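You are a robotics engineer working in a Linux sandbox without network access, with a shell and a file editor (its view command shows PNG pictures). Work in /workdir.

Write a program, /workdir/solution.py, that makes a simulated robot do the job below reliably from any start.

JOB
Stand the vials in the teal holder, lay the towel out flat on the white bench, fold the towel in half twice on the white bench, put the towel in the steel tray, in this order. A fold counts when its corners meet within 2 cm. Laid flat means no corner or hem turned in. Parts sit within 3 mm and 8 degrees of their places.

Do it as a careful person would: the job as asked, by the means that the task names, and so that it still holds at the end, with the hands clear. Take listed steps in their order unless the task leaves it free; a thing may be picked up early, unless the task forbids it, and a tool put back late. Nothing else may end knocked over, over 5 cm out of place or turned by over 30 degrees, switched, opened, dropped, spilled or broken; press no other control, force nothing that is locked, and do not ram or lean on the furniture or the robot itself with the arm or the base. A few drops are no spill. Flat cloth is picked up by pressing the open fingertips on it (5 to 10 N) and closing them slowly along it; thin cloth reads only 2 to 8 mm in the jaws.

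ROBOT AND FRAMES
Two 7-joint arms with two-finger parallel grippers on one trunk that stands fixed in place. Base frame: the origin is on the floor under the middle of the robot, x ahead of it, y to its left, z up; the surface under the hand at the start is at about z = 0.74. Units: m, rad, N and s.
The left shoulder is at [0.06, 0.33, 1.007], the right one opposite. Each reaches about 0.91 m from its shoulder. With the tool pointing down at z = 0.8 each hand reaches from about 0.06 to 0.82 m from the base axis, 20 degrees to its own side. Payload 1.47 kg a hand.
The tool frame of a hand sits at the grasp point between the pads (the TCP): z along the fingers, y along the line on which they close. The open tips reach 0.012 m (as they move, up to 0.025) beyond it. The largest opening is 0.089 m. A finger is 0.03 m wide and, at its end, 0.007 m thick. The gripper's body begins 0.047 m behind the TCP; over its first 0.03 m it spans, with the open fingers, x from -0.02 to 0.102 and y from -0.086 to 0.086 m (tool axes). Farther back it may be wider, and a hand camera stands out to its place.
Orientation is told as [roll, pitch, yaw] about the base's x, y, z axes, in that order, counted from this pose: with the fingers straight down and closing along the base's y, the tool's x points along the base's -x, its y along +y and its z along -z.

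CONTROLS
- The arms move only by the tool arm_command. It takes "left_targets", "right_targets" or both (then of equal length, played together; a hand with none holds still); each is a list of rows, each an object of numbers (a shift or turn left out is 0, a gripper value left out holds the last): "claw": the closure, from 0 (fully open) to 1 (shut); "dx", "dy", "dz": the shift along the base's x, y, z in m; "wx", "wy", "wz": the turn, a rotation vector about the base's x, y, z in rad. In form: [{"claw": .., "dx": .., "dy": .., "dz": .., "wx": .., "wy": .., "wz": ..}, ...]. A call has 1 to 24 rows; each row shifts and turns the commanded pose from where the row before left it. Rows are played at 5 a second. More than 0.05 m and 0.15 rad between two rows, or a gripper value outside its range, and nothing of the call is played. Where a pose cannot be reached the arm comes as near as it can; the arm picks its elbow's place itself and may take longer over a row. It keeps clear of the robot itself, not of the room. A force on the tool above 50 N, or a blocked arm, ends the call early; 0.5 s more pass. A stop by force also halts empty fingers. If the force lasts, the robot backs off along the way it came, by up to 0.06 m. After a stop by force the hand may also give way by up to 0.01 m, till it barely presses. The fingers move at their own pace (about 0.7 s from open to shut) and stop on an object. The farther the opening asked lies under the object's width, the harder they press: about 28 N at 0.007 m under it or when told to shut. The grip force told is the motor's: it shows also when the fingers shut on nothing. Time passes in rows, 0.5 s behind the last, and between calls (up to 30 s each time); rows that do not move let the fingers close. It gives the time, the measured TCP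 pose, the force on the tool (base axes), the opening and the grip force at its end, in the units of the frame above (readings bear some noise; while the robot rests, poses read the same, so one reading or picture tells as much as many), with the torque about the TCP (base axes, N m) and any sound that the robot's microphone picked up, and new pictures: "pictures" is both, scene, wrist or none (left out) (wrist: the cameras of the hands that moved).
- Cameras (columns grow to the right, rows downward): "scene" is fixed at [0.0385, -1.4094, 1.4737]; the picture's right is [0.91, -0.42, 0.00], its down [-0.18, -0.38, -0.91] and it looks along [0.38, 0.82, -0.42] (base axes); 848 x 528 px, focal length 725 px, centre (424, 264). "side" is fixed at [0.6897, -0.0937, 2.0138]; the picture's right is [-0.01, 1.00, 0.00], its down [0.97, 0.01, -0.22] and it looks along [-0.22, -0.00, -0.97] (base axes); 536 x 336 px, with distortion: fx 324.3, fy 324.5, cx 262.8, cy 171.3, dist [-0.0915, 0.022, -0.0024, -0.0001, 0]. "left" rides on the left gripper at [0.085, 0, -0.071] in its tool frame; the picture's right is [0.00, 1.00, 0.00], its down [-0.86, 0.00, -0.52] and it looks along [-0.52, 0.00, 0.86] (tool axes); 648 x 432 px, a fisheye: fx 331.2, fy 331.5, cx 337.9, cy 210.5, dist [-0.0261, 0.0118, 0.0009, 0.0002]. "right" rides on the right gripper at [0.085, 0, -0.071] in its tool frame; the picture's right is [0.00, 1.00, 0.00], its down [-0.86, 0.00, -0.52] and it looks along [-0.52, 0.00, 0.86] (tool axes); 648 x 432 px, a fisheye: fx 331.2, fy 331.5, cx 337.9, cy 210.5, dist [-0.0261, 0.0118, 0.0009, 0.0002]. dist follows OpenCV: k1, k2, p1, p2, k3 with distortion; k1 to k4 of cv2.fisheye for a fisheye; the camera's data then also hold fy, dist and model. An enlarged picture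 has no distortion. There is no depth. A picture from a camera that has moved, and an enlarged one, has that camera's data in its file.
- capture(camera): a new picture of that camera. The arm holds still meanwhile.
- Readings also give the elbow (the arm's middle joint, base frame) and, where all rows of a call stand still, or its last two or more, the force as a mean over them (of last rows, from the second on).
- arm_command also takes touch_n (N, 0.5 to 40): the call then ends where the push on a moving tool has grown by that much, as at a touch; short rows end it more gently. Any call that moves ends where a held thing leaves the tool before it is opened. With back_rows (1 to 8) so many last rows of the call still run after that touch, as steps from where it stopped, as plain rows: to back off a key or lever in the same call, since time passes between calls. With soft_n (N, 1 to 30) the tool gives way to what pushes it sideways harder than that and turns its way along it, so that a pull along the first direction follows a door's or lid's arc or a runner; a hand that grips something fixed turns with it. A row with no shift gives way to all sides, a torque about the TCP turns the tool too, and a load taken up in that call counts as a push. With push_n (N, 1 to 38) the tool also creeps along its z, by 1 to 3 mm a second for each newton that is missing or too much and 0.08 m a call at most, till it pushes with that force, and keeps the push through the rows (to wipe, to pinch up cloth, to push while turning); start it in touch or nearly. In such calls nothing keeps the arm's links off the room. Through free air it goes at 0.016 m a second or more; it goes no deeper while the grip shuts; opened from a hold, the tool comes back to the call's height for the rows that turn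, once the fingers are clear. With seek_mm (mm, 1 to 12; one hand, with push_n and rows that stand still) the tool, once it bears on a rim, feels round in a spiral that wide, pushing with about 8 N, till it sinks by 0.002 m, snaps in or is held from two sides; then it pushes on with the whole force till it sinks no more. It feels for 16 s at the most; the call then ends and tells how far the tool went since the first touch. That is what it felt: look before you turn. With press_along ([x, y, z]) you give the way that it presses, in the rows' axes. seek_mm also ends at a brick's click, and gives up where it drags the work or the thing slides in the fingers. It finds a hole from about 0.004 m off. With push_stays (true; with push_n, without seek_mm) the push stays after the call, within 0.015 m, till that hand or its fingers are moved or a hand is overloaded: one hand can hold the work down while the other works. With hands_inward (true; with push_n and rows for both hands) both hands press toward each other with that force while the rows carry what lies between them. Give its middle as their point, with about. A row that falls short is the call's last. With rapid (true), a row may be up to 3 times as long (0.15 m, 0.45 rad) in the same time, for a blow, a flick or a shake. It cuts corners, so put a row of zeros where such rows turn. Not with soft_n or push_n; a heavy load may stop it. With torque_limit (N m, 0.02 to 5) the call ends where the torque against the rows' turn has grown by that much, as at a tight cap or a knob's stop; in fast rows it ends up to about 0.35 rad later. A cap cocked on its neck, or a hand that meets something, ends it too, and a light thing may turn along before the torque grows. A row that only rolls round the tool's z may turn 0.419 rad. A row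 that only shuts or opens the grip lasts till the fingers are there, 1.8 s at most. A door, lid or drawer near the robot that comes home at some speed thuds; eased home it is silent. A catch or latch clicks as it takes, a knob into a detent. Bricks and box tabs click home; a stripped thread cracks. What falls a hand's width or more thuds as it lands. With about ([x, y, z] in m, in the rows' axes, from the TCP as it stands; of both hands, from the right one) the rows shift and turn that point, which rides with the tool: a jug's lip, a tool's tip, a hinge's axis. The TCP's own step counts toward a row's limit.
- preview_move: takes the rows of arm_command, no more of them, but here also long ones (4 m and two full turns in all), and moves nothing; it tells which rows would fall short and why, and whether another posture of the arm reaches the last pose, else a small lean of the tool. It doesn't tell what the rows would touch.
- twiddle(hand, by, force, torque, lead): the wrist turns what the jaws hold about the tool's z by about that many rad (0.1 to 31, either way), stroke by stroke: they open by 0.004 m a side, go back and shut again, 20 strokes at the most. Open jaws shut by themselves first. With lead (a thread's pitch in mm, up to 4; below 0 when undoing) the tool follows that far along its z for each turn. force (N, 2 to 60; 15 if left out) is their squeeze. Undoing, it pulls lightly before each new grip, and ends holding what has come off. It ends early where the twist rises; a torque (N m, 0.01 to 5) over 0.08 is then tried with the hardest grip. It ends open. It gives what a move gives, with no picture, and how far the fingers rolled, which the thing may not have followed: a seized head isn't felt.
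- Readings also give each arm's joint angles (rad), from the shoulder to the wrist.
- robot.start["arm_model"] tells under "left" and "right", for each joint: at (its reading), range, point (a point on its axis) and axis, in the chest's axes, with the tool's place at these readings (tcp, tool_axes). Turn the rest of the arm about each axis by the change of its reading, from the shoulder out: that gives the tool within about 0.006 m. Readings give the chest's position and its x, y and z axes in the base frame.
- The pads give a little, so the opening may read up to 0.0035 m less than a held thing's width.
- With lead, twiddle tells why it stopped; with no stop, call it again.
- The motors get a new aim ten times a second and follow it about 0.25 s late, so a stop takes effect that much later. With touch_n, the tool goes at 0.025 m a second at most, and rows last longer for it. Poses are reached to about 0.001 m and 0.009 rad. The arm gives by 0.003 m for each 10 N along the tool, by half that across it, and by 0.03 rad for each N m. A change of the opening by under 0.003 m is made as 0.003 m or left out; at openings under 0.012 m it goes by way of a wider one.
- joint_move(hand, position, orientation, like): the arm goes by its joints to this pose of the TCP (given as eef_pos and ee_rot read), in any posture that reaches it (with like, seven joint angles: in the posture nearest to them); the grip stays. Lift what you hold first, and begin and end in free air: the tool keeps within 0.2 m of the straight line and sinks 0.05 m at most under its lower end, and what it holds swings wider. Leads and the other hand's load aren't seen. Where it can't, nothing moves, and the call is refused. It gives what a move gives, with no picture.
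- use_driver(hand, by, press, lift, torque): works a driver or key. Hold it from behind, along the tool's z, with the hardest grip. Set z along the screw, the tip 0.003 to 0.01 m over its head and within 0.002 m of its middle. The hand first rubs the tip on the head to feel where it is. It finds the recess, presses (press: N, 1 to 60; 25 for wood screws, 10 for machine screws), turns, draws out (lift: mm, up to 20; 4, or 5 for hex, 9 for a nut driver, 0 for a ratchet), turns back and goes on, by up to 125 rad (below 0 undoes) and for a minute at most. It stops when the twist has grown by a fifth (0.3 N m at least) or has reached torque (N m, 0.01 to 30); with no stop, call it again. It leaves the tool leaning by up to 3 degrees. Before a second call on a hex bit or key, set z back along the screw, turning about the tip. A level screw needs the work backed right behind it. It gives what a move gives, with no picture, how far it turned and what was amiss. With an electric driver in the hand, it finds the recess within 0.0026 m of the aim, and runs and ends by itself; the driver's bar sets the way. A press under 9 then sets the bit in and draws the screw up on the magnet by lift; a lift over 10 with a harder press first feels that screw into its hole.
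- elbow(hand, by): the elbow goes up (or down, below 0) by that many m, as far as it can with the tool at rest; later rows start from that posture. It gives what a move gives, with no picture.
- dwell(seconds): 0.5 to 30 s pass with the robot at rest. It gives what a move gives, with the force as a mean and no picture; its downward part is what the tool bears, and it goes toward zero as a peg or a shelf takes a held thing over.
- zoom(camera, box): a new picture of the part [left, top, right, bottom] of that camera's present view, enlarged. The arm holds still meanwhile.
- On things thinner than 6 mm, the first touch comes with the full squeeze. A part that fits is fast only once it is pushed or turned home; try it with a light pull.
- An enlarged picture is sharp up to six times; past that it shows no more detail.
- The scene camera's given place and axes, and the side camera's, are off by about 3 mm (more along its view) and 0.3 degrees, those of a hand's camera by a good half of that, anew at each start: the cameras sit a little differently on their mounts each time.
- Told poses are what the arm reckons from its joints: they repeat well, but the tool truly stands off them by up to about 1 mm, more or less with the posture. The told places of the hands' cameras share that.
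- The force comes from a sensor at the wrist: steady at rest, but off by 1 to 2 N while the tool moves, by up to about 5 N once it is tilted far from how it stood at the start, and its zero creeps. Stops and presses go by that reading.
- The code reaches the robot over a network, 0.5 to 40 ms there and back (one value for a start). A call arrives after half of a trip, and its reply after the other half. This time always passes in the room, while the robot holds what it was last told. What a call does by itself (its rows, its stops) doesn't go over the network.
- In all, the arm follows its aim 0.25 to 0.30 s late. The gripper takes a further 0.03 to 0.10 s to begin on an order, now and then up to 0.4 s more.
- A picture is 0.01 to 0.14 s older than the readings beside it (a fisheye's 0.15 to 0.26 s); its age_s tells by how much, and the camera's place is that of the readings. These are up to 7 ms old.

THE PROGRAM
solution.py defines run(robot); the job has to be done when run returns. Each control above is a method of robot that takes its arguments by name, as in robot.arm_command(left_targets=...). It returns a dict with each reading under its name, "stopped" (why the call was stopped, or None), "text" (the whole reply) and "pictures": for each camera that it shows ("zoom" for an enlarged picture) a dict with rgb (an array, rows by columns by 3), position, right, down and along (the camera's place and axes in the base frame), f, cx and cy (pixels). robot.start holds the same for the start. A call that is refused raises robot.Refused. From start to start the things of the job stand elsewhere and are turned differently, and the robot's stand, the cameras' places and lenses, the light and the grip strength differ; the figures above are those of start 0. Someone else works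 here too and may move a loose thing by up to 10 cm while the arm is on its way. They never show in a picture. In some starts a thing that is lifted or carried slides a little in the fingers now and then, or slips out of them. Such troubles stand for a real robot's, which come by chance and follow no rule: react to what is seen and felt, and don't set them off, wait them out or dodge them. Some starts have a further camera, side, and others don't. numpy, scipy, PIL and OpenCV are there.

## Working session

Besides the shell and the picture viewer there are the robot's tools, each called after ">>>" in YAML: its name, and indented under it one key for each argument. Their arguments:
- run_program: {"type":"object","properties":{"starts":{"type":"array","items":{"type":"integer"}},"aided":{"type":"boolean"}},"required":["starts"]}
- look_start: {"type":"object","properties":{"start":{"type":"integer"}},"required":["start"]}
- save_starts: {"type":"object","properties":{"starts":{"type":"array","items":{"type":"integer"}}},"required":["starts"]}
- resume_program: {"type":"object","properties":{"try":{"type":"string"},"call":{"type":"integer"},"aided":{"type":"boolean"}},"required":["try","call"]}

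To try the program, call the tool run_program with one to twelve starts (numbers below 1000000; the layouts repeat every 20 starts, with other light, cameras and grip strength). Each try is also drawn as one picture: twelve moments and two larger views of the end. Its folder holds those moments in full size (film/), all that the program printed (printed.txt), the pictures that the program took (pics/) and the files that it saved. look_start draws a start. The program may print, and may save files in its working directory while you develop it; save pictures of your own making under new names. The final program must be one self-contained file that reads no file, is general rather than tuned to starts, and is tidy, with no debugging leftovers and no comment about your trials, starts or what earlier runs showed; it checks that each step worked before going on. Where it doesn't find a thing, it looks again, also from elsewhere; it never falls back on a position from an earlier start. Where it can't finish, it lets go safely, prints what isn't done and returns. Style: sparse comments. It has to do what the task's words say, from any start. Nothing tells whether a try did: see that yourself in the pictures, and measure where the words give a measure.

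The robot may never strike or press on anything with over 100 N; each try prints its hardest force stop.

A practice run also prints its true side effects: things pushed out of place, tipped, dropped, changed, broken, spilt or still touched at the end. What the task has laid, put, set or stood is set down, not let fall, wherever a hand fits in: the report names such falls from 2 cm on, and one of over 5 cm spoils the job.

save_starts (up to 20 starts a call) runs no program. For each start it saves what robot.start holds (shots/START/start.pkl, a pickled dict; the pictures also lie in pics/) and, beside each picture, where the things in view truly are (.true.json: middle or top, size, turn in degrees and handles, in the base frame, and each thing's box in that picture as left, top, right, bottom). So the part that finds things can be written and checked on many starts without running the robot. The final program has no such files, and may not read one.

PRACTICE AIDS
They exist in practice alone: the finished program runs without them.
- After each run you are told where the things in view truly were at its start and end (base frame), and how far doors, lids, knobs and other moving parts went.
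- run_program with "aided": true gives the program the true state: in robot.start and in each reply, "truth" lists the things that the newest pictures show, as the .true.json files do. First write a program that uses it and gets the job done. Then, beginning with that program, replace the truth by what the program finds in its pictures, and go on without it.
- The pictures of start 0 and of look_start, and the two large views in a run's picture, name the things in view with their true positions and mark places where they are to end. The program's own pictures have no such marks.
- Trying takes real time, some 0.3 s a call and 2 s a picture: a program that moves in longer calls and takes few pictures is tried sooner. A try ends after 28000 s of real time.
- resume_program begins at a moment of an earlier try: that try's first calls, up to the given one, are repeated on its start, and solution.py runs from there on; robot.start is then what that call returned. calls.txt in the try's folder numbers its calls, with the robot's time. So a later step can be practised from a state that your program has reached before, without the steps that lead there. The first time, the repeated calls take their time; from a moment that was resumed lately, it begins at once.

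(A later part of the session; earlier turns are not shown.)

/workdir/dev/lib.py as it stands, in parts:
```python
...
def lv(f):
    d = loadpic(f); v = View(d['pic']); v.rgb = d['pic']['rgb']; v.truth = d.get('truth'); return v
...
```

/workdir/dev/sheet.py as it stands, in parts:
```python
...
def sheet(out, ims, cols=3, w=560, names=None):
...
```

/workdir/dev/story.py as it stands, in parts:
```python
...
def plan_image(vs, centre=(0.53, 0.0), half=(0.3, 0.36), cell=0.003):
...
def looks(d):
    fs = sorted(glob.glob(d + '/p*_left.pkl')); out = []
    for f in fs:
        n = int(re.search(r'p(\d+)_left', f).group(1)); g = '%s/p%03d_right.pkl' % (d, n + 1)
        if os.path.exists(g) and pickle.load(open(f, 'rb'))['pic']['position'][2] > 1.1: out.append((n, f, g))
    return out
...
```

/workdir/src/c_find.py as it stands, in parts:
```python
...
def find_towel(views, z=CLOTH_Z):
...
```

```bash
cd /workdir; cat src/b_view.py src/c_find.py src/e_job.py
```

```text
class View:
    """A picture with its camera model and its pixels sorted by colour."""

    def __init__(self, picture):
        self.origin = np.array(picture["position"], float)
        self.axes = np.array([picture[k] for k in ("right", "down", "along")], float)
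        self.focal = np.array([picture["f"], picture.get("fy", picture["f"])], float)
        self.centre = np.array([picture["cx"], picture["cy"]], float)
        self.model = picture.get("model")
        self.dist = np.array(picture.get("dist", np.zeros(5)), float)

        rgb = cv2.GaussianBlur(np.asarray(picture["rgb"], np.float32), (0, 0), 0.7)
        pixels = rgb[::4, ::4].reshape(-1, 3)
        grey = pixels[(pixels.min(1) > 0.72 * pixels.max(1)) & (pixels.min(1) > 60)]
        white = np.median(grey[grey.sum(1) >= np.median(grey.sum(1))], 0) if len(grey) > 50 else 190.0
        rgb /= white
        r, g, b = np.log(rgb + 0.06).transpose(2, 0, 1)
        hue = np.degrees(np.arctan2(b - g, g - r))
        chroma = np.hypot(b - g, g - r)
        self.level = rgb.mean(2)
        self.green = (chroma > 0.15) & (hue > -42) & (hue < -3) & (rgb[..., 1] > 0.05)
        self.teal = (chroma > 0.2) & (hue > 1) & (hue < 30)
        self.purple = (chroma > 0.27) & (hue > 95) & (hue < 135)
        self.grey = chroma < 0.15
        black = cv2.medianBlur(np.uint8(self.grey & (self.level < 0.3)), 5) > 0
        self.clear = ~grown(shrunk(black, 4), 8)
        self.clear[int(0.92 * len(rgb)):] = False

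    def project(self, points):
        c = (np.asarray(points, float) - self.origin) @ self.axes.T
        xy = c[..., :2] / np.maximum(c[..., 2:], 1e-4)
        r2 = (xy ** 2).sum(-1, keepdims=True)
        k = self.dist
        if self.model == "fisheye":
            r = np.sqrt(r2) + 1e-9
            t = np.arctan(r)
            xy = xy * t * np.polyval([k[3], k[2], k[1], k[0], 1.0], t * t) / r
        elif self.model:
            r2 = np.minimum(r2, 2.0)
            shear = 2 * (xy @ [k[3], k[2]])[..., None]
            xy = xy * (np.polyval([k[4], k[1], k[0], 1.0], r2) + shear) + r2 * [k[3], k[2]]
        return xy * self.focal + self.centre

    def rays(self, pixels):
        xy = ((np.asarray(pixels, float) - self.centre) / self.focal).reshape(-1, 1, 2)
        if self.model == "fisheye":
            xy = cv2.fisheye.undistortPoints(xy, np.eye(3), self.dist)
        elif self.model:
            xy = cv2.undistortPoints(xy, np.eye(3), self.dist)
        rays = np.c_[xy[:, 0], np.ones(len(xy))] @ self.axes
        rays /= np.linalg.norm(rays, axis=1, keepdims=True)
        return rays.reshape(np.shape(pixels)[:-1] + (3,))

    def on_plane(self, pixels, z):
        rays = self.rays(pixels)
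        return self.origin[:2] + rays[..., :2] * (z - self.origin[2]) / np.minimum(rays[..., 2:], -1e-3)

    def sample(self, image, xy, z, outside=0.0):
        """An image's values at a grid of level points."""
        points = np.concatenate([xy, np.full(xy.shape[:-1] + (1,), z)], -1)
        pixels = np.clip(self.project(points), -9, 9999).astype(np.float32)
        return cv2.remap(image.astype(np.float32), pixels, None, cv2.INTER_LINEAR, borderValue=outside)

    def outlines(self, mask, z):
        """The outlines of a mask's patches, cast on a level plane, the largest first."""
        contours = cv2.findContours(mask.astype(np.uint8), cv2.RETR_EXTERNAL, cv2.CHAIN_APPROX_NONE)[0]
        cast = [self.on_plane(c[:, 0], z) for c in contours if len(c) > 5]
        return sorted((o for o in cast if in_work_area(o.mean(0))), key=area, reverse=True)


def grown(mask, cells):
    return cv2.dilate(np.uint8(mask), np.ones((2 * cells + 1,) * 2, np.uint8)) > 0


def shrunk(mask, cells):
    return ~grown(~mask, cells)


def in_work_area(xy):
    return 0.12 < xy[0] < 0.95 and abs(xy[1]) < 0.75


def area(outline):
    return cv2.contourArea(np.float32(outline))


def grid(centre, axis, half, cell):
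    """Level points round a centre; the first index runs along the axis, the second across it."""
    u, v = (np.arange(-round(h / cell), round(h / cell) + 1) * cell for h in half)
    return centre + u[:, None, None] * axis + v[None, :, None] * across(axis)


def box_round(points):
    centre, size, angle = cv2.minAreaRect(np.float32(points))
    axis, half = along(np.radians(angle)), np.array(size) / 2
    return Box(np.array(centre), axis, half) if half[0] > half[1] else Box(np.array(centre), across(axis), half[::-1])


def nearest(points, target, within=np.inf):
    best = min(points, key=lambda p: norm(p - target), default=None)
    return best if best is not None and norm(best - target) < within else None


def steepest(views, xy):
    return min(views, key=lambda view: norm(view.origin[:2] - xy) / (view.origin[2] - BENCH_Z))


def find_caps(view):
    """The axes of upright vials. A cap's far edge belongs to its top, its near edge to its side."""
    caps = []
    for outline in view.outlines(view.purple, CAP_TOP_Z):
        away = unit(outline.mean(0) - view.origin[:2])
        u, v = outline @ away, outline @ across(away)
        radius = np.ptp(v) / 2
        if 0.6 * CAP_RADIUS < radius < 1.5 * CAP_RADIUS and np.ptp(u) > 1.5 * radius:
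            caps.append((u.max() - radius) * away + (v.min() + radius) * across(away))
    return caps


def find_holder(view):
    for outline in view.outlines(view.teal, HOLDER_TOP_Z):
        cells = grid(box_round(outline).centre, along(0.0), (0.1, 0.1), 0.001)
        solid = np.minimum(view.sample(view.teal, cells, HOLDER_TOP_Z), view.sample(view.teal, cells, BENCH_Z + 0.008)) > 0.5
        if solid.sum() > 2000:
            box = box_round(cells[solid])
            if (abs(box.half - HOLDER_HALF) < 0.009).all():
                return box._replace(half=HOLDER_HALF)
    return None


def find_holes(view, near, half=0.09, cell=0.0005):
    """The holder's empty holes: rings that are darker inside than outside all the way round."""
    cells = grid(near, along(0.0), (half, half), cell)
    shade = np.log(view.sample(view.level, cells, HOLDER_TOP_Z) + 0.03)
    teal = view.sample(view.teal, cells, HOLDER_TOP_Z)
    offsets = grid(np.zeros(2), along(0.0), (0.012, 0.012), cell)
    radius = np.linalg.norm(offsets, axis=2)

    def ring(image, inner, outer):
        kernel = np.float32((radius >= inner) & (radius < outer))
        return cv2.filter2D(image, -1, kernel / kernel.sum())

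    shade = np.maximum(shade, ring(shade, 0.008, 0.011) - 0.3)
    score = ring(shade, HOLE_RADIUS, HOLE_RADIUS + 0.002) - ring(shade, HOLE_RADIUS - 0.002, HOLE_RADIUS)
    score[(ring(teal, 0.008, 0.011) < 0.85) | (ring(teal, 0.0, HOLE_RADIUS) < 0.3)] = 0
    peaks = (score > 0.1) & (score == cv2.dilate(score, np.ones((41, 41), np.uint8)))
    return list(cells[peaks])


def find_tray(view, holder, known):
    """The tray hangs on one of the holder's long sides: the one where three rims show."""
    def rims(tray):
        contrast = []
        for out in (tray.axis, across(tray.axis), -across(tray.axis)):
            strip = grid(tray.centre + TRAY_HALF * out, out, (0.02, 0.09), 0.001)
            contrast.append(np.median(np.ptp(view.sample(view.level, strip, TRAY_RIM_Z - 0.01), axis=0)))
        floor = grid(tray.centre, tray.axis, (0.09, 0.09), 0.01)
        return np.minimum(contrast, 0.2).sum() * view.sample(view.grey, floor, TRAY_FLOOR_Z).mean()

    sides = across(holder.axis), -across(holder.axis)
    trays = [Box(holder.centre + HOLDER_TO_TRAY * side, side, np.full(2, TRAY_HALF)) for side in sides]
    return max(trays, key=(lambda tray: tray.axis @ known.axis) if known else rims)


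CELL = 0.002
PLAN = grid(np.array([0.56, 0.0]), along(0.0), (0.44, 0.72), CELL)
Corner = namedtuple("Corner", "p out angle")


def on_plan(image, xy):
    index = np.clip(np.rint((xy - PLAN[0, 0]) / CELL).astype(int), 0, np.array(image.shape) - 1)
    return image[index[..., 0], index[..., 1]]


def mosaic(views, masks, z):
    """Masks of several views on one plan of the bench, and which part of the plan was seen."""
    total = weight = 0.0
    for view, mask in zip(views, masks):
        cast = view.sample(np.dstack([mask & view.clear, view.clear]), PLAN, z)
        nearness = (((PLAN - view.origin[:2]) ** 2).sum(2) + 0.05) ** -3
        total, weight = total + nearness * cast[..., 0], weight + nearness * cast[..., 1]
    return total > 0.5 * weight, weight > 0


class Cloth:
    """The towel's outline from above, anticlockwise."""

    def __init__(self, outline, whole):
        self.outline, self.whole = outline, whole
        self.box = box_round(outline)
        self.share = area(outline) / TOWEL ** 2
        self.quad = self.fit_quad()
        self.sides = np.linalg.norm(np.roll(self.quad, -1, 0) - self.quad, axis=1)
        self.missing = np.array([np.linalg.norm(outline - p, axis=1).min() for p in self.quad])

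    def fit_quad(self):
        """The corners in which lines through the four edges meet."""
        corners, lines = self.box.corners(), []
        self.ragged = 0.0
        for a, b in zip(corners, np.roll(corners, -1, 0)):
            u, v = Box(a, unit(b - a), None).local(self.outline).T
            edge = (abs(u / norm(b - a) - 0.5) < 0.38) & (v < 0.5 * self.box.half.min())
            slope, offset = np.polyfit(u[edge], v[edge], 1) if edge.sum() > 9 else (0.0, 0.0)
            self.ragged = max(self.ragged, np.max(abs(v - slope * u - offset)[edge], initial=0.0))
            normal = across(unit(b - a)) - np.clip(slope, -0.4, 0.4) * unit(b - a)
            lines.append(np.r_[normal, normal @ a + offset])
        pairs = np.stack([np.roll(lines, 1, 0), lines], 1)
        return np.linalg.solve(pairs[..., :2], pairs[..., 2:])[..., 0]

    def misfit(self, length, width):
        """How far the outline is from a rectangle of that size."""
        sides = min(abs(self.sides - size * 2).max() for size in ([length, width], [width, length]))
        return max(sides, self.ragged, self.missing.max() - 0.004)

    def edge(self, out):
        """The two ends of the edge that faces that way."""
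        i = np.argmax((self.quad + np.roll(self.quad, -1, 0)) @ out)
        return self.quad[i], self.quad[(i + 1) % 4]

    def corners(self):
        """The outline's sharp outer points."""
        before, after = (np.roll(self.outline, k, 0) - self.outline for k in (13, -13))
        angles = (np.arctan2(before[:, 1], before[:, 0]) - np.arctan2(after[:, 1], after[:, 0])) % (2 * np.pi)
        found = []
        for i in np.argsort(angles):
            if angles[i] > 2.6:
                break
            if all(norm(self.outline[i] - c.p) > 0.035 for c in found):
                body = self.outline[np.linalg.norm(self.outline - self.outline[i], axis=1) < 0.045]
                found.append(Corner(self.outline[i], unit(self.outline[i] - body.mean(0)), angles[i]))
        return found


def find_towel(views, z=CLOTH_Z):
    green, seen = mosaic(views, [view.green for view in views], z)
    green = cv2.medianBlur(np.uint8(shrunk(grown(green, 1), 1)), 3)
    contour = max(cv2.findContours(green, cv2.RETR_EXTERNAL, cv2.CHAIN_APPROX_NONE)[0], key=cv2.contourArea, default=None)
    if contour is None or cv2.contourArea(contour) * CELL ** 2 < 0.06 * TOWEL ** 2:
        return None
    outline = PLAN[contour[:, 0, 1], contour[:, 0, 0]]
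    if cv2.contourArea(np.float32(outline), True) < 0:
        outline = outline[::-1]
    tangents = np.roll(outline, -2, 0) - np.roll(outline, 2, 0)
    outline = outline + tangents[:, ::-1] * [0.15, -0.15]
    return Cloth(outline, on_plan(shrunk(seen, 3), outline).mean() > 0.98)


def find_clutter(views):
    """Where the plan shows anything but bare bench top or towel: things, edges, the seam to the next bench."""
    def marked(view):
        level = np.uint8(np.clip(view.level * 170, 0, 255))
        marks = ~view.grey | (view.level < 0.4) | (level < 0.85 * cv2.medianBlur(level, 15))
        return grown(marks, 1) & ~grown(shrunk(view.green, 2) | ~view.clear, 16)

    clutter, seen = mosaic(views, [marked(view) for view in views], BENCH_Z)
    return clutter | ~seen


def find_edge(view, middle, out, half_length, reach=0.035):
    """How far beyond a point the towel ends along a direction; None if its edge does not show there."""
    strip = grid(middle, out, (reach, half_length), 0.0005)
    green, clear = np.moveaxis(view.sample(np.dstack([view.green, view.clear]), strip, CLOTH_Z), 2, 0)
    balance = np.cumsum((2 * green - 1) * clear, axis=0)
    shows = (balance.max(0) > 10) & (balance.max(0) - balance[-1] > 10)
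    return np.median(balance.argmax(0)[shows] + 1) * 0.0005 - reach if shows.mean() > 0.5 else None


def find_corner(view, corner, out, outer):
    """A square corner seen from close by, where the edges facing out and outer meet."""
    shifts = [find_edge(view, corner - 0.03 * b, a, 0.015) for a, b in ((out, outer), (outer, out))]
    return None if None in shifts else corner + shifts[0] * out + shifts[1] * outer


def find_middle(view, middle, outer):
    """The middle of a full-length edge: the mean of where it was thought and where it shows from close by."""
    ends = [find_edge(view, middle - 0.02 * outer + TOWEL / 2 * way, way, 0.012) for way in (across(outer), -across(outer))]
    depth = find_edge(view, middle, outer, 0.03)
    print('middle', ends, depth)
    if None in ends + [depth] or abs(ends[0] - ends[1]) > 0.02:
        return None
    return middle + (ends[0] - ends[1]) / 4 * across(outer) + depth * outer


def find_tip(view, tip, out):
    cells = grid(tip, out, (0.03, 0.02), 0.001)
    points = cells[shrunk(view.sample(view.green, cells, CLOTH_Z + 0.003) > 0.5, 1)]
    if len(points) < 60:
        return None
    depth = (points - tip) @ out
    end = points[depth > depth.max() - 0.015].mean(0)
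    return end + (depth.max() + 0.002 - (end - tip) @ out) * out if depth.max() < 0.025 else None


class Bench:
    """What the hands' cameras have seen of the workplace."""

    LOOKOUTS = ((0.30, 0.22), (0.48, 0.16), (0.42, 0.45))

    def __init__(self, arms):
        self.arms = arms
        self.views = []
        self.holder = self.tray = self.rack = None

    @staticmethod
    def lookout(hand, xy):
        p = at(xy, LOOK_Z)
        yaw = SIDE[hand] * max(0.0, SIDE[hand] * azimuth(hand, p) + 0.3)
        return Pose(p, yaw, -0.15 * along(yaw), 0.016)

    def surveys(self):
        """Yields both hands' views from one lookout after another."""
        for x, y in self.LOOKOUTS:
            self.arms.park({hand: self.lookout(hand, (x, SIDE[hand] * y)) for hand in HANDS})
            self.views = [self.arms.look(hand) for hand in HANDS]
            self.note_holder(self.views)
            yield self.views

    def stand_aside(self, hand):
        self.arms.park({hand: self.lookout(hand, (0.38, SIDE[hand] * 0.62))})

    def note_holder(self, views):
        found = {view: find_holder(view) for view in views}
        views = [view for view in views if found[view]]
        if views:
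            view = steepest(views, found[views[0]].centre)
            self.holder, self.tray = found[view], find_tray(view, found[view], self.tray)
        return bool(views)


class Vials:
    """Takes the vials to the holder one by one."""

    OPEN = 0.036

    def __init__(self, arms, bench):
        self.arms, self.bench = arms, bench
        self.total = 0

    def run(self):
        for _ in range(7):
            loose, holes, housed = self.take_stock()
            print('stock', loose, holes, housed)
            if not loose:
                if housed < max(self.total, 1):
                    raise Failed("a vial is nowhere to be seen")
                return
            if not holes:
                raise Failed("the holder has no free hole")
            loose.sort(key=lambda cap: norm(cap - self.bench.holder.centre))
            holes.sort(key=lambda hole: -norm(hole - loose[0]))
            hand = min(HANDS, key=lambda h: max(norm(p - shoulder(h)[:2]) for p in loose + holes))
            self.bench.stand_aside(OTHER[hand])
            for i, (cap, hole) in enumerate(zip(loose, holes)):
                foot_z = self.clear_height(cap, hole, loose[i + 1:] + self.housed)
                if not (self.pick(hand, cap, foot_z) and self.place(hand, hole, foot_z)):
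                    break
        raise Failed("the vials would not all go into the holder")

    def take_stock(self):
        """The vials outside the holder, its free holes, and how many vials stand in it."""
        bench = self.bench
        for views in bench.surveys():
            if bench.holder is None:
                continue
            seen = sorted(((norm(cap - view.origin[:2]), cap) for view in views for cap in find_caps(view)), key=lambda s: s[0])
            caps = []
            for _, cap in seen:
                if nearest(caps, cap, 0.03) is None:
                    caps.append(cap)
            loose = [cap for cap in caps if bench.holder.gap(cap) > -0.005]
            holes = find_holes(steepest(views, bench.holder.centre), bench.holder.centre)
            if bench.rack is None and loose:
                axis = box_round(loose).axis if len(loose) > 1 else along(np.pi / 2)
                bench.rack = Box(np.mean(loose, 0), axis, RACK_HALF)
            self.total = max(self.total, len(caps))
            if bool(loose) == bool(holes):
                break
        if bench.holder is None:
            raise Failed("the teal holder is nowhere to be seen")
        self.housed = [cap for cap in caps if bench.holder.gap(cap) <= -0.005]
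        return loose, holes, len(caps) - len(loose)

    def clear_height(self, start, end, caps):
        """How high the vial's foot has to travel to pass over what is on the way."""
        way = Box((start + end) / 2, unit(end - start), np.array([norm(end - start) / 2, 0.03]))
        cells = grid(*way, 0.005)
        towel = any(view.sample(view.green, cells, TRAY_RIM_Z).mean() > 0.003 for view in self.bench.views)
        return CAP_TOP_Z + 0.03 if towel or any(way.gap(cap) < 0 for cap in caps) else TRAY_RIM_Z + 0.012

    def pick(self, hand, cap, foot_z):
        arms = self.arms
        side = self.bench.rack.axis * np.sign(self.bench.rack.axis @ (cap - shoulder(hand)[:2]))
        yaw = yaw_for(hand, cap, side)
        for lean in np.arange(0.0, 0.6, 0.05)[:, None] * side:
            hover = tips_at(at(cap, CAP_TOP_Z + 0.05), yaw, lean, self.OPEN)
            if stretch(hand, hover) < STRETCH_LIMIT:
                break
        arms.go({hand: [hover._replace(p=hover.p - at(0.04 * side, -0.03)), hover, hover]})
        cap = nearest(find_caps(arms.look(hand)), cap, 0.02)
        print('cap', cap, lean)
        if cap is None:
            return False
        heights = (CAP_TOP_Z + 0.015, CAP_TOP_Z - CAP_GRIP)
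        down = [tips_at(at(cap + 0.01 * lean, z), yaw, lean, 2 * CAP_RADIUS)._replace(width=self.OPEN) for z in heights]
        arms.sync([hand])
        arms.go({hand: down}, step=0.02)
        arms.go({hand: arms.shifted(hand, width=0.0)})
        self.foot = arms.axes(hand).T @ (at(cap, CAP_TOP_Z - VIAL_LENGTH) - arms.position(hand)) * [1, 0, 1]
        self.home = cap
        if self.holding(hand):
            arms.go({hand: arms.shifted(hand, (foot_z - CAP_TOP_Z + VIAL_LENGTH) * UP)}, step=0.012)
        if not self.holding(hand):
            arms.go({hand: arms.shifted(hand, width=self.OPEN)})
            return False
        return True

    def holding(self, hand):
        return 0.008 < self.arms.width(hand) < 0.018

    def place(self, hand, hole, foot_z):
        arms, holder = self.arms, self.bench.holder
        held = arms.aim[hand]
        yaw = min((yaw_for(hand, hole, s * holder.axis) for s in (1, -1)), key=lambda y: abs(y - held.yaw))
        lean = norm(held.lean) * along(heading(held.lean) + yaw - held.yaw)

        def foot_at(xy, z):
            return Pose(at(xy, z) - tool_axes(yaw, lean) @ self.foot, yaw, lean)

        past = 0.02
        for _ in range(4):
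            hover = foot_at(hole + past * along(yaw), foot_z)
            arms.rise(hover.p[2], [hand])
            arms.go({hand: [hover, hover]}, step=0.035)
            if not self.holding(hand):
                return False
            found = nearest(find_holes(arms.look(hand), hole, 0.13), hole)
            print('hole', found)
            if found is not None and past > 0 and norm(found - hole) < 0.015:
                return self.insert(hand, foot_at(found, CAP_TOP_Z - VIAL_LENGTH))
            hole, past = (hole, -0.08) if found is None else (found, 0.02)
            foot_z = CAP_TOP_Z + 0.015
        raise Failed('moved')

    def insert(self, hand, seat):
        arms = self.arms

        def above(height):
            return seat._replace(p=seat.p + height * UP)

        arms.sync([hand])
        arms.go({hand: [above(arms.aim[hand].p[2] - seat.p[2]), above(0.03), above(0.03)]}, step=0.02)
        arms.sync([hand])
        for _ in range(3):
            arms.go({hand: [above(min(0.027, arms.aim[hand].p[2] - seat.p[2])), above(0.001)]}, step=0.003, touch_n=5.0)
            print('short', arms.position(hand) - seat.p)
            if arms.position(hand)[2] - seat.p[2] < 0.008:
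                break
        else:
            arms.go({hand: [arms.aim[hand]] * 2}, push_n=6.0, seek_mm=5.0, press_along=[0, 0, -1])
        arms.go({hand: [arms.shifted(hand, width=self.OPEN), arms.shifted(hand, 0.06 * UP)]}, step=0.02)
        return True
```

```bash
cd /workdir; cat dev/dbg.py dev/build.sh dev/main_towel.py dev/x2.py dev/sum.py dev/log.sh dev/zooms.sh; cat dev/story.py | head -60
```

```text
import time as _time, json as _json
_L = []
def _log():
    if not _L: _L.append(open('log.txt', 'w', buffering=1))
    return _L[0]
say = print
def print(*a): say('  #', *a, file=_log())
class Spy:
    def __init__(s, robot):
        s._r = robot; s.start = robot.start; s.Refused = robot.Refused; s.n = 0; s.truth = robot.start.get('truth'); s.t0 = _time.time()
        if 'left_eef_pos' not in s.start:
            s.start = dict(s.start, **{k: v for k, v in robot.dwell(seconds=0.5).items() if k != 'pictures'}); s.n = 1
        s.log = _log(); s.pic = 0
    def towel(s):
        for t in s.truth or []:
            if t['name'] == 'towel': return t
    def corners(s): return np.array(s.towel()['own_corners'])
    def __getattr__(s, name):
        f = getattr(s._r, name)
        def g(**kw):
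            t = _time.time(); r = f(**kw); s.n += 1
            if r.get('truth'): s.truth = r['truth']
            line = '%d %s %.0fs' % (s.n, name, _time.time() - t)
            if 'clock' in r:
                line += ' t=%.1f' % r['clock']
                for h in HANDS:
                    if h + '_targets' in kw or name != 'arm_command':
                        line += ' %s n%d %s r%s F%s w%.4f j7 %.2f' % (h[0].upper(), len(kw.get(h + '_targets', [])), r[h + '_eef_pos'], [round(v, 2) for v in r[h + '_ee_rot']], r[h + '_force'], r[h + '_grip_width'], r[h + '_joint angles'][6])
                line += ' ' + str({k: v for k, v in kw.items() if 'targets' not in k} or '')
                extra = [l for l in r['text'].split('\n') if not l.startswith(('left_', 'right_', 'chest', 'clock', 'left joints', 'right joints', 'stops so far'))]
                if extra: line += ' !! ' + ' | '.join(extra)[:300]
            else:
                line += ' ' + str({k: v for k, v in kw.items() if 'targets' not in k})
                if name == 'preview_move': line += r['text'][:400]
            for c, p in (r.get('pictures') or {}).items():
                import pickle
                q = dict(p); q['png'] = cv2.imencode('.png', q.pop('rgb'))[1]
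                pickle.dump(dict(pic=q, truth=r.get('truth')), open('p%03d_%s.pkl' % (s.n, c), 'wb'))
                tw = [t for t in r.get('truth') or [] if t['name'] == 'towel']
                if tw: line += ' %s open %s top %s' % (tw[0]['own_corners'], tw[0]['lies_open'], tw[0]['top_z'])
            s.log.write(line.replace(', ', ',') + '\n')
            return r
        return g

CYCLES = 4; ONCE = True; VARIANT = 0; FOLD_LEAN = 0.4; SWEEP = 0.0; PEEK = ()
def note(t):
    tw = t.arms.robot.towel()
    if tw:
        c = np.array(tw['own_corners']); d = [norm(c[i] - c[j]) for i in range(4) for j in range(i)]
        print('  TRUE n%d open %.2f top %.3f' % (t.arms.robot.n, tw['lies_open'], tw['top_z']), tw['own_corners'], 'd', (np.sort(d) * 1000).round().astype(int).tolist())
_scene = []
def peek(t, what):
    if what not in PEEK: return
    a = t.arms
    if what == 'hang':
        if not _scene: _scene.append(View(a.robot.start['pictures']['scene']) if 'scene' in (a.robot.start.get('pictures') or {}) else a.look('scene'))
        v = _scene[0]; p = (a.tips('left') + a.tips('right')) / 2; p[2] = (p[2] + .74) / 2
        u = v.project(p); k = 0.25 * v.focal[0] / norm(p - v.origin)
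        try: a.zoom('scene', [max(0, u[0] - 1.2 * k), max(0, u[1] - k), min(v.level.shape[1], u[0] + 1.2 * k), min(v.level.shape[0], u[1] + k)])
        except a.robot.Refused: pass
    if 'end' in PEEK:
        if not _scene: _scene.append(a.look('scene'))
        u = _scene[0].project(a.tips('right') - [0, 0, 0.005]); a.zoom('scene', [u[0] - 24, u[1] - 24, u[0] + 24, u[1] + 24])
        a.zoom('right', [338 - 60, 255 - 70, 338 + 60, 255 + 50])
    elif what != 'hang':
        for h in HANDS: a.zoom(h, [338 - 150, 255 - 150, 338 + 150, 255 + 50])
    print('  peek', what, a.robot.n, [a.width(h) for h in HANDS]); note(t)

def setup(robot, ox=0.0, oy=0.0):
    """For resumed tries: the known furniture by hand."""
    np.set_printoptions(precision=4, suppress=True, legacy='1.25')
    r = Spy(robot); a = Arms(r); b = Bench(a); o = np.array([ox, oy])
    b.holder = Box(o + [.284, -.415], along(np.pi / 2), HOLDER_HALF); b.tray = Box(o + [.427, -.415], along(0), np.full(2, TRAY_HALF)); b.rack = Box(o + [.261, .195], along(np.pi / 2), RACK_HALF)
    t = Towel.__new__(Towel); t.arms = a; t.bench = b; t.cloth = None; t.shunned = []; t.fingers = Fingers(a); t.steps_done = 0
    t.clutter = Box(o + [.543, -.105], along(0), np.array([.334, .489])).gap(PLAN) > 0
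    return r, a, b, t
#!/bin/bash
# build.sh [main file]  -> solution.py with the logging wrapper
cd /workdir; cat src/[a-y]_*.py dev/dbg.py ${1:-dev/main.py} > solution.py; python3 dev/lint.py

def run(robot):
    global PEEK, VARIANT, FOLD_LEAN, FOLD_SLACK
    PEEK = ('hang', 'release')
    np.set_printoptions(precision=4, suppress=True, legacy='1.25')
    h = int(np.asarray(robot.start['pictures']['scene']['rgb'], np.int64).sum())
    VARIANT = h % 3; FOLD_LEAN = (0.4, 0.0)[h // 3 % 2]; FOLD_SLACK = 0.025
    r = Spy(robot); a = Arms(r); b = Bench(a)
    print('VARIANT', VARIANT, 'lean', FOLD_LEAN)
    try:
        v = Vials(a, b); v.take_stock()
        Towel(a, b).run()
        print('DONE')
    except Failed as e:
        print('FAILED', e)
    except Exception:
        import traceback; print('FAILED crash', traceback.format_exc())
    print('real', _time.time() - r.t0)

def run(robot):
    global PEEK, find_corner
    PEEK = ('release', 'end', 'closed')
    r, a, b, t = setup(robot)
    t.look()
    out = -t.AHEAD
    def find_corner(view, corner, out, outer):
        d = find_edge(view, corner, out, 0.03)
        return corner + d * out
    e = t.cloth.edge(out); ax = unit(e[0] - e[1]); ax *= -np.sign(ax[1]); out = across(ax) * np.sign(across(ax) @ out)
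    g = t.take({'right': Grip(np.mean(e, 0), out, ax, Pinch(0.034, 0.021, 0.0, 0.14, 7.0))})
    h = 'right'; a.sync([h]); p = a.tips(h)[:2]; yaw = a.aim[h].yaw
    P = lambda xy, z, y=None: tips_at(at(xy, z), yaw if y is None else y)
    length = TOWEL / 2 - 0.015; top = TRAY_RIM_Z + length + 0.035
    sc = a.look('scene')
    def shot():
        q = a.tips(h); q[2] = (q[2] + .74) / 2; u = sc.project(q); k = 0.17 * sc.focal[0] / norm(q - sc.origin)
        a.zoom('scene', [u[0] - 1.2 * k, u[1] - k, u[0] + 1.2 * k, u[1] + k]); note(t)
    a.go({h: [P(p, .765), P(p + [.02, 0], .83)]}, step=0.015); shot()
    a.go({h: [P(p + [.08, 0], top)]}, step=0.02); shot()
    y2 = -1.5 * np.pi
    a.go({h: P(b.tray.centre, top, y2)}, step=0.025); shot()
    tail = b.tray.centre + [TOWEL / 4, 0]
    knots = ((-0.01, length + 0.012), (0.015, length - 0.012), (0.055, length - 0.04), (length - 0.022, 0.035), (length, 0.01))
    path = [P(tail - [s, 0], TRAY_FLOOR_Z + z, y2) for s, z in knots]
    a.go({h: path[:3]}, step=0.015); shot()
    a.go({h: path[3:]}, step=0.015); shot()
    t.let_go([h], 0.02)
    t.look_at(b.tray.centre, TRAY_FLOOR_Z + 0.004)
# sum.py dirs : one line per run
import sys, re
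for d in sys.argv[1:]:
    out = []; L = open(d + '/log.txt').read().split('\n'); last = ''
    for l in L:
        l = l.strip()
        if not l.startswith('#'):
            if 'out of reach' in l: out.append('REACH@' + l.split()[0])
            elif 'left the tool' in l: out.append('lost@' + l.split()[0])
            elif re.search('force.*stop|stopped.* N', l) and 'touch' not in l: out.append('F@' + l.split()[0])
            continue
        l = l[2:].strip()
        if l.startswith('VARIANT'): out.append(l.replace('VARIANT ', 'V'))
        elif l.startswith('=='): out.append('|' + l[3:].replace('fold_', ''))
        elif l.startswith('cloth'): m = re.search(r'share (\S+).*missing \[(.*?)\]', l); last = '%.2f/m%d' % (float(m[1]), 1000 * max(map(float, m[2].split())))
        elif l.startswith('TRUE') and last:
            dd = eval(l.split(' d ')[1]); s = float(last[:4]); stage = [o for o in out if o[0] == '|']
            out.append(last + ('' if not stage or stage[-1] == '|spread' else '/D%d' % (dd[1] if s > 0.4 else dd[5]))); last = ''
        elif l.startswith('widths'): out.append('w' + ','.join('%.1f' % (1000 * w) for w in eval(l[7:])))
        elif l.startswith('take') and 'None' in l: out.append('unseen')
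        elif l.startswith(('FAILED', 'DONE', 'NOTE')): out.append(l[:30])
        elif l.startswith('real'): out.append('%ds' % float(l[5:]))
    print(d.split('start')[-1] + ':', ' '.join(out))
#!/bin/bash
# log.sh pattern dirs...
p="$1"; shift
for d in "$@"; do echo "--- $d"; sed 's/ r\[[^]]*\]//g; s/ j7 [-0-9.]*//g; s/arm_command//; s/} \[\[0.*/}/; s/  */ /g' $d/log.txt | grep -E "$p" | cut -c1-${W:-220}; done
#!/bin/bash
# zooms.sh from to cols dirs : the from..to-th zooms of each run on one sheet
a=$1; b=$2; c=$3; shift 3; f=""
for d in "$@"; do f="$f $(ls $d/p*zoom.pkl | sed -n ${a},${b}p)"; done; python3 /workdir/dev/sheet.py $c $((1920 / c)) $f
# story.py run-dirs : one row per run of plan-view mosaics at each two-camera look, with true corners
exec(open('/workdir/dev/lib.py').read())
import re, os
def plan_image(vs, centre=(0.53, 0.0), half=(0.3, 0.36), cell=0.003):
    g = grid(np.array(centre), along(0.0), half, cell); tot = 0; w = 1e-9
    for v in vs:
        c = v.sample(np.dstack([v.rgb, v.clear]), g, CLOTH_Z); n = (((g - v.origin[:2]) ** 2).sum(2) + 0.05) ** -8 * (c[..., 3] > 0.99)
        tot = tot + c[..., :3] * n[..., None]; w = w + n
    im = np.uint8(np.clip(255 * (tot / w[..., None] / 255) ** 0.75, 0, 255))[:, :, ::-1].copy()
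    for t in vs[-1].truth or []:
        if t['name'] == 'towel':
            for i, p in enumerate(t['own_corners']):
                q = np.rint((p[:2] - g[0, 0]) / cell).astype(int); cv2.circle(im, (q[1], q[0]), 2, [(0,0,255),(255,0,0),(0,255,255),(255,0,255)][i], -1)
    return im
def looks(d):
    fs = sorted(glob.glob(d + '/p*_left.pkl')); out = []
    for f in fs:
        n = int(re.search(r'p(\d+)_left', f).group(1)); g = '%s/p%03d_right.pkl' % (d, n + 1)
        if os.path.exists(g) and pickle.load(open(f, 'rb'))['pic']['position'][2] > 1.1: out.append((n, f, g))
    return out
if __name__ == '__main__':
    skip = int(os.environ.get('SKIP', 1)); cols = int(os.environ.get('COLS', 8)); ims = []; names = []
    for d in sys.argv[1:]:
        L = looks(d)[skip:][:int(os.environ.get('MAX', 99))]
        for n, f, g in L:
            vs = [lv(f), lv(g)]; c = find_towel(vs)
            ims.append(plan_image(vs, c.box.centre if c else (0.5, 0), (0.24, 0.28), 0.56 / (1920 // cols))); names.append(d.split('start')[-1] + ':%d' % (n + 1))
        while len(ims) % cols and not os.environ.get('PACK'): ims.append(np.zeros((9, 90, 3), np.uint8)); names.append('')
    sheet('/workdir/view/s.png', ims, cols, 1920 // cols, names)
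```

```bash
cd /workdir; cat dev/lib.py dev/sheet.py | head -60; ls runs | tail -20; python3 dev/sum.py runs/026_start*[0-9]
```

```text
import sys, glob, pickle
sys.path.insert(0, '/workdir/dev')
from sheet import loadpic, sheet
for _f in sorted(glob.glob('/workdir/src/*.py')):
    exec(compile(open(_f).read(), _f, 'exec'))
def lv(f):
    d = loadpic(f); v = View(d['pic']); v.rgb = d['pic']['rgb']; v.truth = d.get('truth'); return v
def maskim(v):
    im = v.rgb[:, :, ::-1].copy() // 2
    for m, c in ((v.grey, (160, 160, 160)), (~v.clear, (0, 0, 90)), (v.green, (0, 255, 0)), (v.teal, (255, 255, 0)), (v.purple, (255, 0, 255))):
        im[m] = c
    return im
import sys, cv2, pickle, numpy as np
def loadpic(f):
    d=pickle.load(open(f,'rb'))
    if 'png' in d['pic']: d['pic']['rgb']=cv2.imdecode(d['pic'].pop('png'),1)
    return d
def load(f):
    if f.endswith('.pkl'):
        return np.uint8(255*(loadpic(f)['pic']['rgb'][:,:,::-1]/255.)**0.65).copy()
    return cv2.imread(f)
def sheet(out, ims, cols=3, w=560, names=None):
    cells=[]
    for i,im in enumerate(ims):
        s=w/im.shape[1]; im=cv2.resize(im,None,fx=s,fy=s,interpolation=cv2.INTER_AREA)[:, :w]
        if names: cv2.putText(im,names[i],(4,16),0,0.5,(0,0,255),1)
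        cells.append(im)
    rows=[]
    for i in range(0,len(cells),cols):
        cs=cells[i:i+cols]; h=max(c.shape[0] for c in cs)
        row=np.zeros((h,w*cols,3),np.uint8)
        for j,c in enumerate(cs): row[:c.shape[0],j*w:j*w+c.shape[1]]=c
        rows.append(row)
    cv2.imwrite(out,np.vstack(rows))
if __name__=='__main__':
    cols=int(sys.argv[1]); w=int(sys.argv[2]); fs=sys.argv[3:]
    sheet('/workdir/view/s.png',[load(f) for f in fs],cols,w,[f.split('/')[-1][:-4] for f in fs])
023_start105
023_start106
023_start107
023_start108
023_start109
023_start111
023_start119
024_start0
026_start120
026_start121
026_start122
026_start124
026_start125
026_start126
026_start127
026_start131
026_start135
026_start139
026_start144
026_start148
120: V1 lean 0.0 0.23/m9 |spread w2.0,2.3 0.54/m46 w2.9,3.2 0.93/m7 w2.3,0.9 0.32/m57 w2.9,3.2 0.82/m24 FAILED the towel did not come  694s
121: V0 lean 0.4 0.23/m10 |spread w3.0,2.2 0.57/m54 w3.0,3.0 0.89/m10 w3.0,4.1 0.83/m7 w3.0,3.0 0.81/m15 FAILED the towel did not come  649s
122: V0 lean 0.0 0.23/m12 |spread w2.9,2.3 0.56/m33 w2.9,2.9 0.90/m12 w3.2,2.9 lost@66 0.37/m53 w2.9,2.3 0.51/m67 FAILED the towel did not come  770s
124: V1 lean 0.4 0.22/m10 |spread w3.2,3.7 0.52/m39 0.51/m39 w2.8,3.7 0.83/m15 w3.2,2.8 0.91/m6 w2.8,8.5 0.92/m6 FAILED the towel did not come  689s
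125: V2 lean 0.4 0.23/m9 |spread w2.0,2.0 0.56/m137 w2.0,1.5 0.99/m6 |once w2.8,2.4 0.51/m5/D6 |again w4.1,3.6 0.26/m12/D45 |stow w4.1,2.8 0.27/m14/D45 w4.1,2.8 0.27/m15/D44 w4.3,2.4 0.27/m14/D44 w3.6,2.8 0.27/m15/D45 FAILED the towel did not come  1198s
126: V1 lean 0.4 0.22/m8 |spread w2.0,2.0 0.57/m69 w2.9,3.5 0.93/m8 w2.9,0.0 0.91/m7 w0.0,3.3 0.91/m6 FAILED the towel did not come  509s
127: V2 lean 0.4 0.23/m10 |spread w1.6,2.0 0.55/m62 w2.0,2.0 0.98/m16 w1.6,1.2 0.98/m7 lost@90 w0.4,0.0 0.99/m6 |once w2.9,2.9 0.50/m6/D7 |again w4.0,3.6 0.26/m10/D40 |stow w3.6,2.9 0.27/m27/D41 w3.6,2.9 0.27/m24/D42 w4.0,3.6 0.27/m22/D57 DONE 1289s
131: V1 lean 0.4 0.24/m19 |spread w2.8,2.4 0.51/m33 0.50/m33 w2.4,4.4 0.95/m7 w2.8,1.6 0.96/m5 w2.8,2.8 0.95/m5 |once w2.4,2.4 0.49/m8/D5 |again w5.2,4.0 0.25/m9/D26 |stow w2.0,4.8 0.26/m16/D30 w2.0,4.0 0.26/m18/D32 w2.8,4.4 0.27/m17/D33 w2.8,4.0 0.27/m18/D34 FAILED the towel did not come  1313s
135: V0 lean 0.4 0.24/m20 |spread w2.7,2.3 0.55/m58 0.55/m87 w2.7,2.7 0.76/m13 w3.9,10.1 0.81/m13 w0.4,3.1 0.79/m15 FAILED the towel did not come  616s
139: V1 lean 0.0 0.24/m17 |spread w2.0,2.3 0.55/m112 0.55/m100 w2.3,2.7 0.94/m5 w2.7,0.0 0.93/m6 w2.0,2.7 0.23/m32 FAILED the towel did not come  618s
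144: V0 lean 0.4 0.23/m10 |spread w2.1,2.3 0.53/m139 0.53/m147 lost@46 w1.6,0.0 0.52/m173 w8.7,3.2 0.86/m7 lost@86 w1.6,0.0 0.84/m9 FAILED the towel did not come  565s
148: V2 lean 0.0 0.22/m9 |spread w2.5,2.0 0.55/m75 w2.5,2.0 0.96/m24 lost@67 w0.0,0.8 0.97/m21 lost@85 w0.8,0.0 0.97/m20 |once w2.8,2.8 0.48/m7/D4 |again w3.9,5.6 F@123 0.25/m12/D22 |stow w4.5,2.8 0.26/m11/D22 w4.5,2.5 0.26/m15/D24 w4.5,2.8 0.26/m17/D24 w4.8,2.5 0.26/m16/D25 FAILED the towel did not come  1339s
```

```bash
cd /workdir; python3 - <<'E'
import sys; sys.argv=['x']
exec(open('dev/story.py').read().split("if __name__")[0])
ims=[];names=[]
for s,ks in ((120,(1,2,3)),(126,(3,)),(131,(4,)),(139,(4,)),(125,(2,3)),(127,(2,3)),(148,(2,3))):
    L=looks('runs/026_start%d'%s)
    for k in ks:
        n,f,g=L[k]; vs=[lv(f),lv(g)]; c=find_towel(vs)
        ims.append(plan_image(vs,c.box.centre,(0.21,0.27),0.54/480)); names.append('%d:%d'%(s,n+1))
sheet('/workdir/view/s.png',ims,4,480,names)
E
```

```text
(no output)
```

View /workdir/view/s.png

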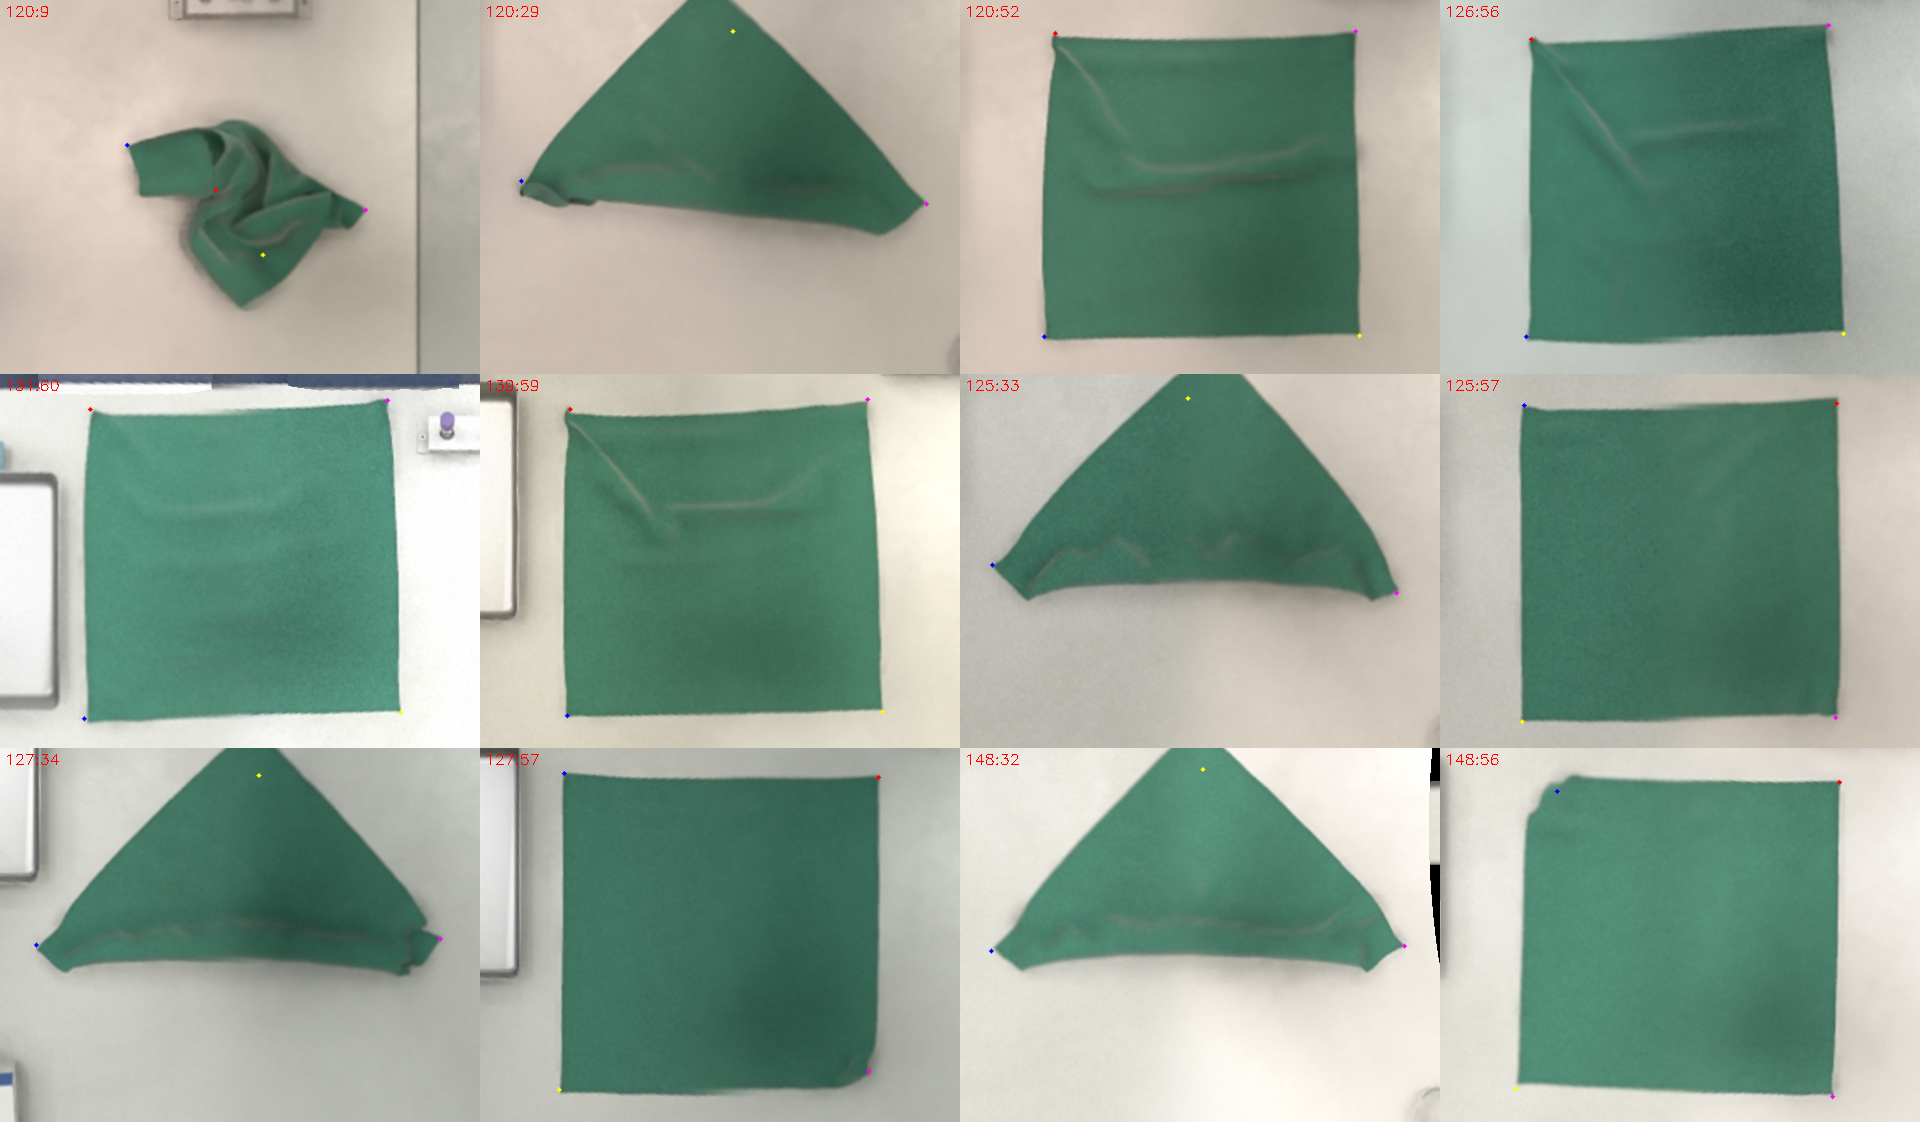

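```bash
cd /workdir; f=""; for s in 125 127 131 148; do d=runs/026_start$s; for n in $(awk '/== fold_once/{p=1} /== stow/{p=0} p&&/peek hang/{print $4}' $d/log.txt); do f="$f $d/p$(printf %03d $n)_zoom.pkl"; done; done; python3 dev/sheet.py 4 480 $f; for s in 125 127 131 148; do awk '/== fold_again/{p=1} /== stow/{p=0} p&&/TRUE/' runs/026_start$s/log.txt; done
```

```text
  #   TRUE n91 open 0.08 top 0.940 [[0.48, -0.081, 0.759], [0.465, -0.08, 0.767], [0.509, -0.092, 0.763], [0.499, -0.082, 0.757]] d [15, 17, 19, 31, 35, 46]
  #   TRUE n95 open 0.26 top 0.762 [[0.59, -0.075, 0.741], [0.551, -0.079, 0.741], [0.589, -0.089, 0.742], [0.596, -0.079, 0.743]] d [7, 12, 14, 39, 39, 45]
  #   TRUE n99 open 0.27 top 0.762 [[0.592, -0.075, 0.741], [0.552, -0.079, 0.741], [0.59, -0.089, 0.742], [0.597, -0.079, 0.743]] d [7, 12, 14, 39, 40, 45]
  #   TRUE n129 open 0.08 top 0.939 [[0.494, -0.048, 0.762], [0.482, -0.048, 0.768], [0.54, -0.055, 0.768], [0.542, -0.042, 0.764]] d [13, 14, 47, 48, 58, 60]
  #   TRUE n133 open 0.25 top 0.770 [[0.606, -0.046, 0.741], [0.568, -0.047, 0.741], [0.603, -0.053, 0.741], [0.608, -0.043, 0.743]] d [4, 8, 11, 36, 38, 40]
  #   TRUE n138 open 0.26 top 0.770 [[0.607, -0.046, 0.741], [0.568, -0.047, 0.741], [0.603, -0.053, 0.741], [0.608, -0.043, 0.743]] d [4, 8, 11, 36, 39, 40]
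  #   TRUE n137 open 0.07 top 0.937 [[0.537, 0.057, 0.757], [0.543, 0.035, 0.757], [0.546, 0.042, 0.764], [0.532, 0.056, 0.761]] d [6, 10, 19, 20, 23, 24]
  #   TRUE n141 open 0.26 top 0.758 [[0.637, 0.054, 0.746], [0.637, 0.033, 0.743], [0.632, 0.039, 0.748], [0.624, 0.057, 0.741]] d [9, 14, 16, 21, 21, 27]
  #   TRUE n145 open 0.27 top 0.762 [[0.637, 0.054, 0.748], [0.638, 0.034, 0.743], [0.633, 0.04, 0.748], [0.625, 0.057, 0.743]] d [9, 13, 15, 19, 21, 26]
  #   TRUE n125 open 0.06 top 0.942 [[0.524, -0.101, 0.76], [0.518, -0.098, 0.768], [0.533, -0.109, 0.769], [0.532, -0.102, 0.763]] d [9, 9, 10, 15, 15, 19]
  #   TRUE n129 open 0.25 top 0.771 [[0.612, -0.096, 0.742], [0.591, -0.103, 0.742], [0.604, -0.108, 0.746], [0.611, -0.098, 0.745]] d [4, 12, 14, 15, 21, 22]
  #   TRUE n133 open 0.27 top 0.770 [[0.613, -0.095, 0.742], [0.592, -0.102, 0.742], [0.604, -0.107, 0.745], [0.612, -0.097, 0.745]] d [4, 13, 13, 15, 21, 22]
```

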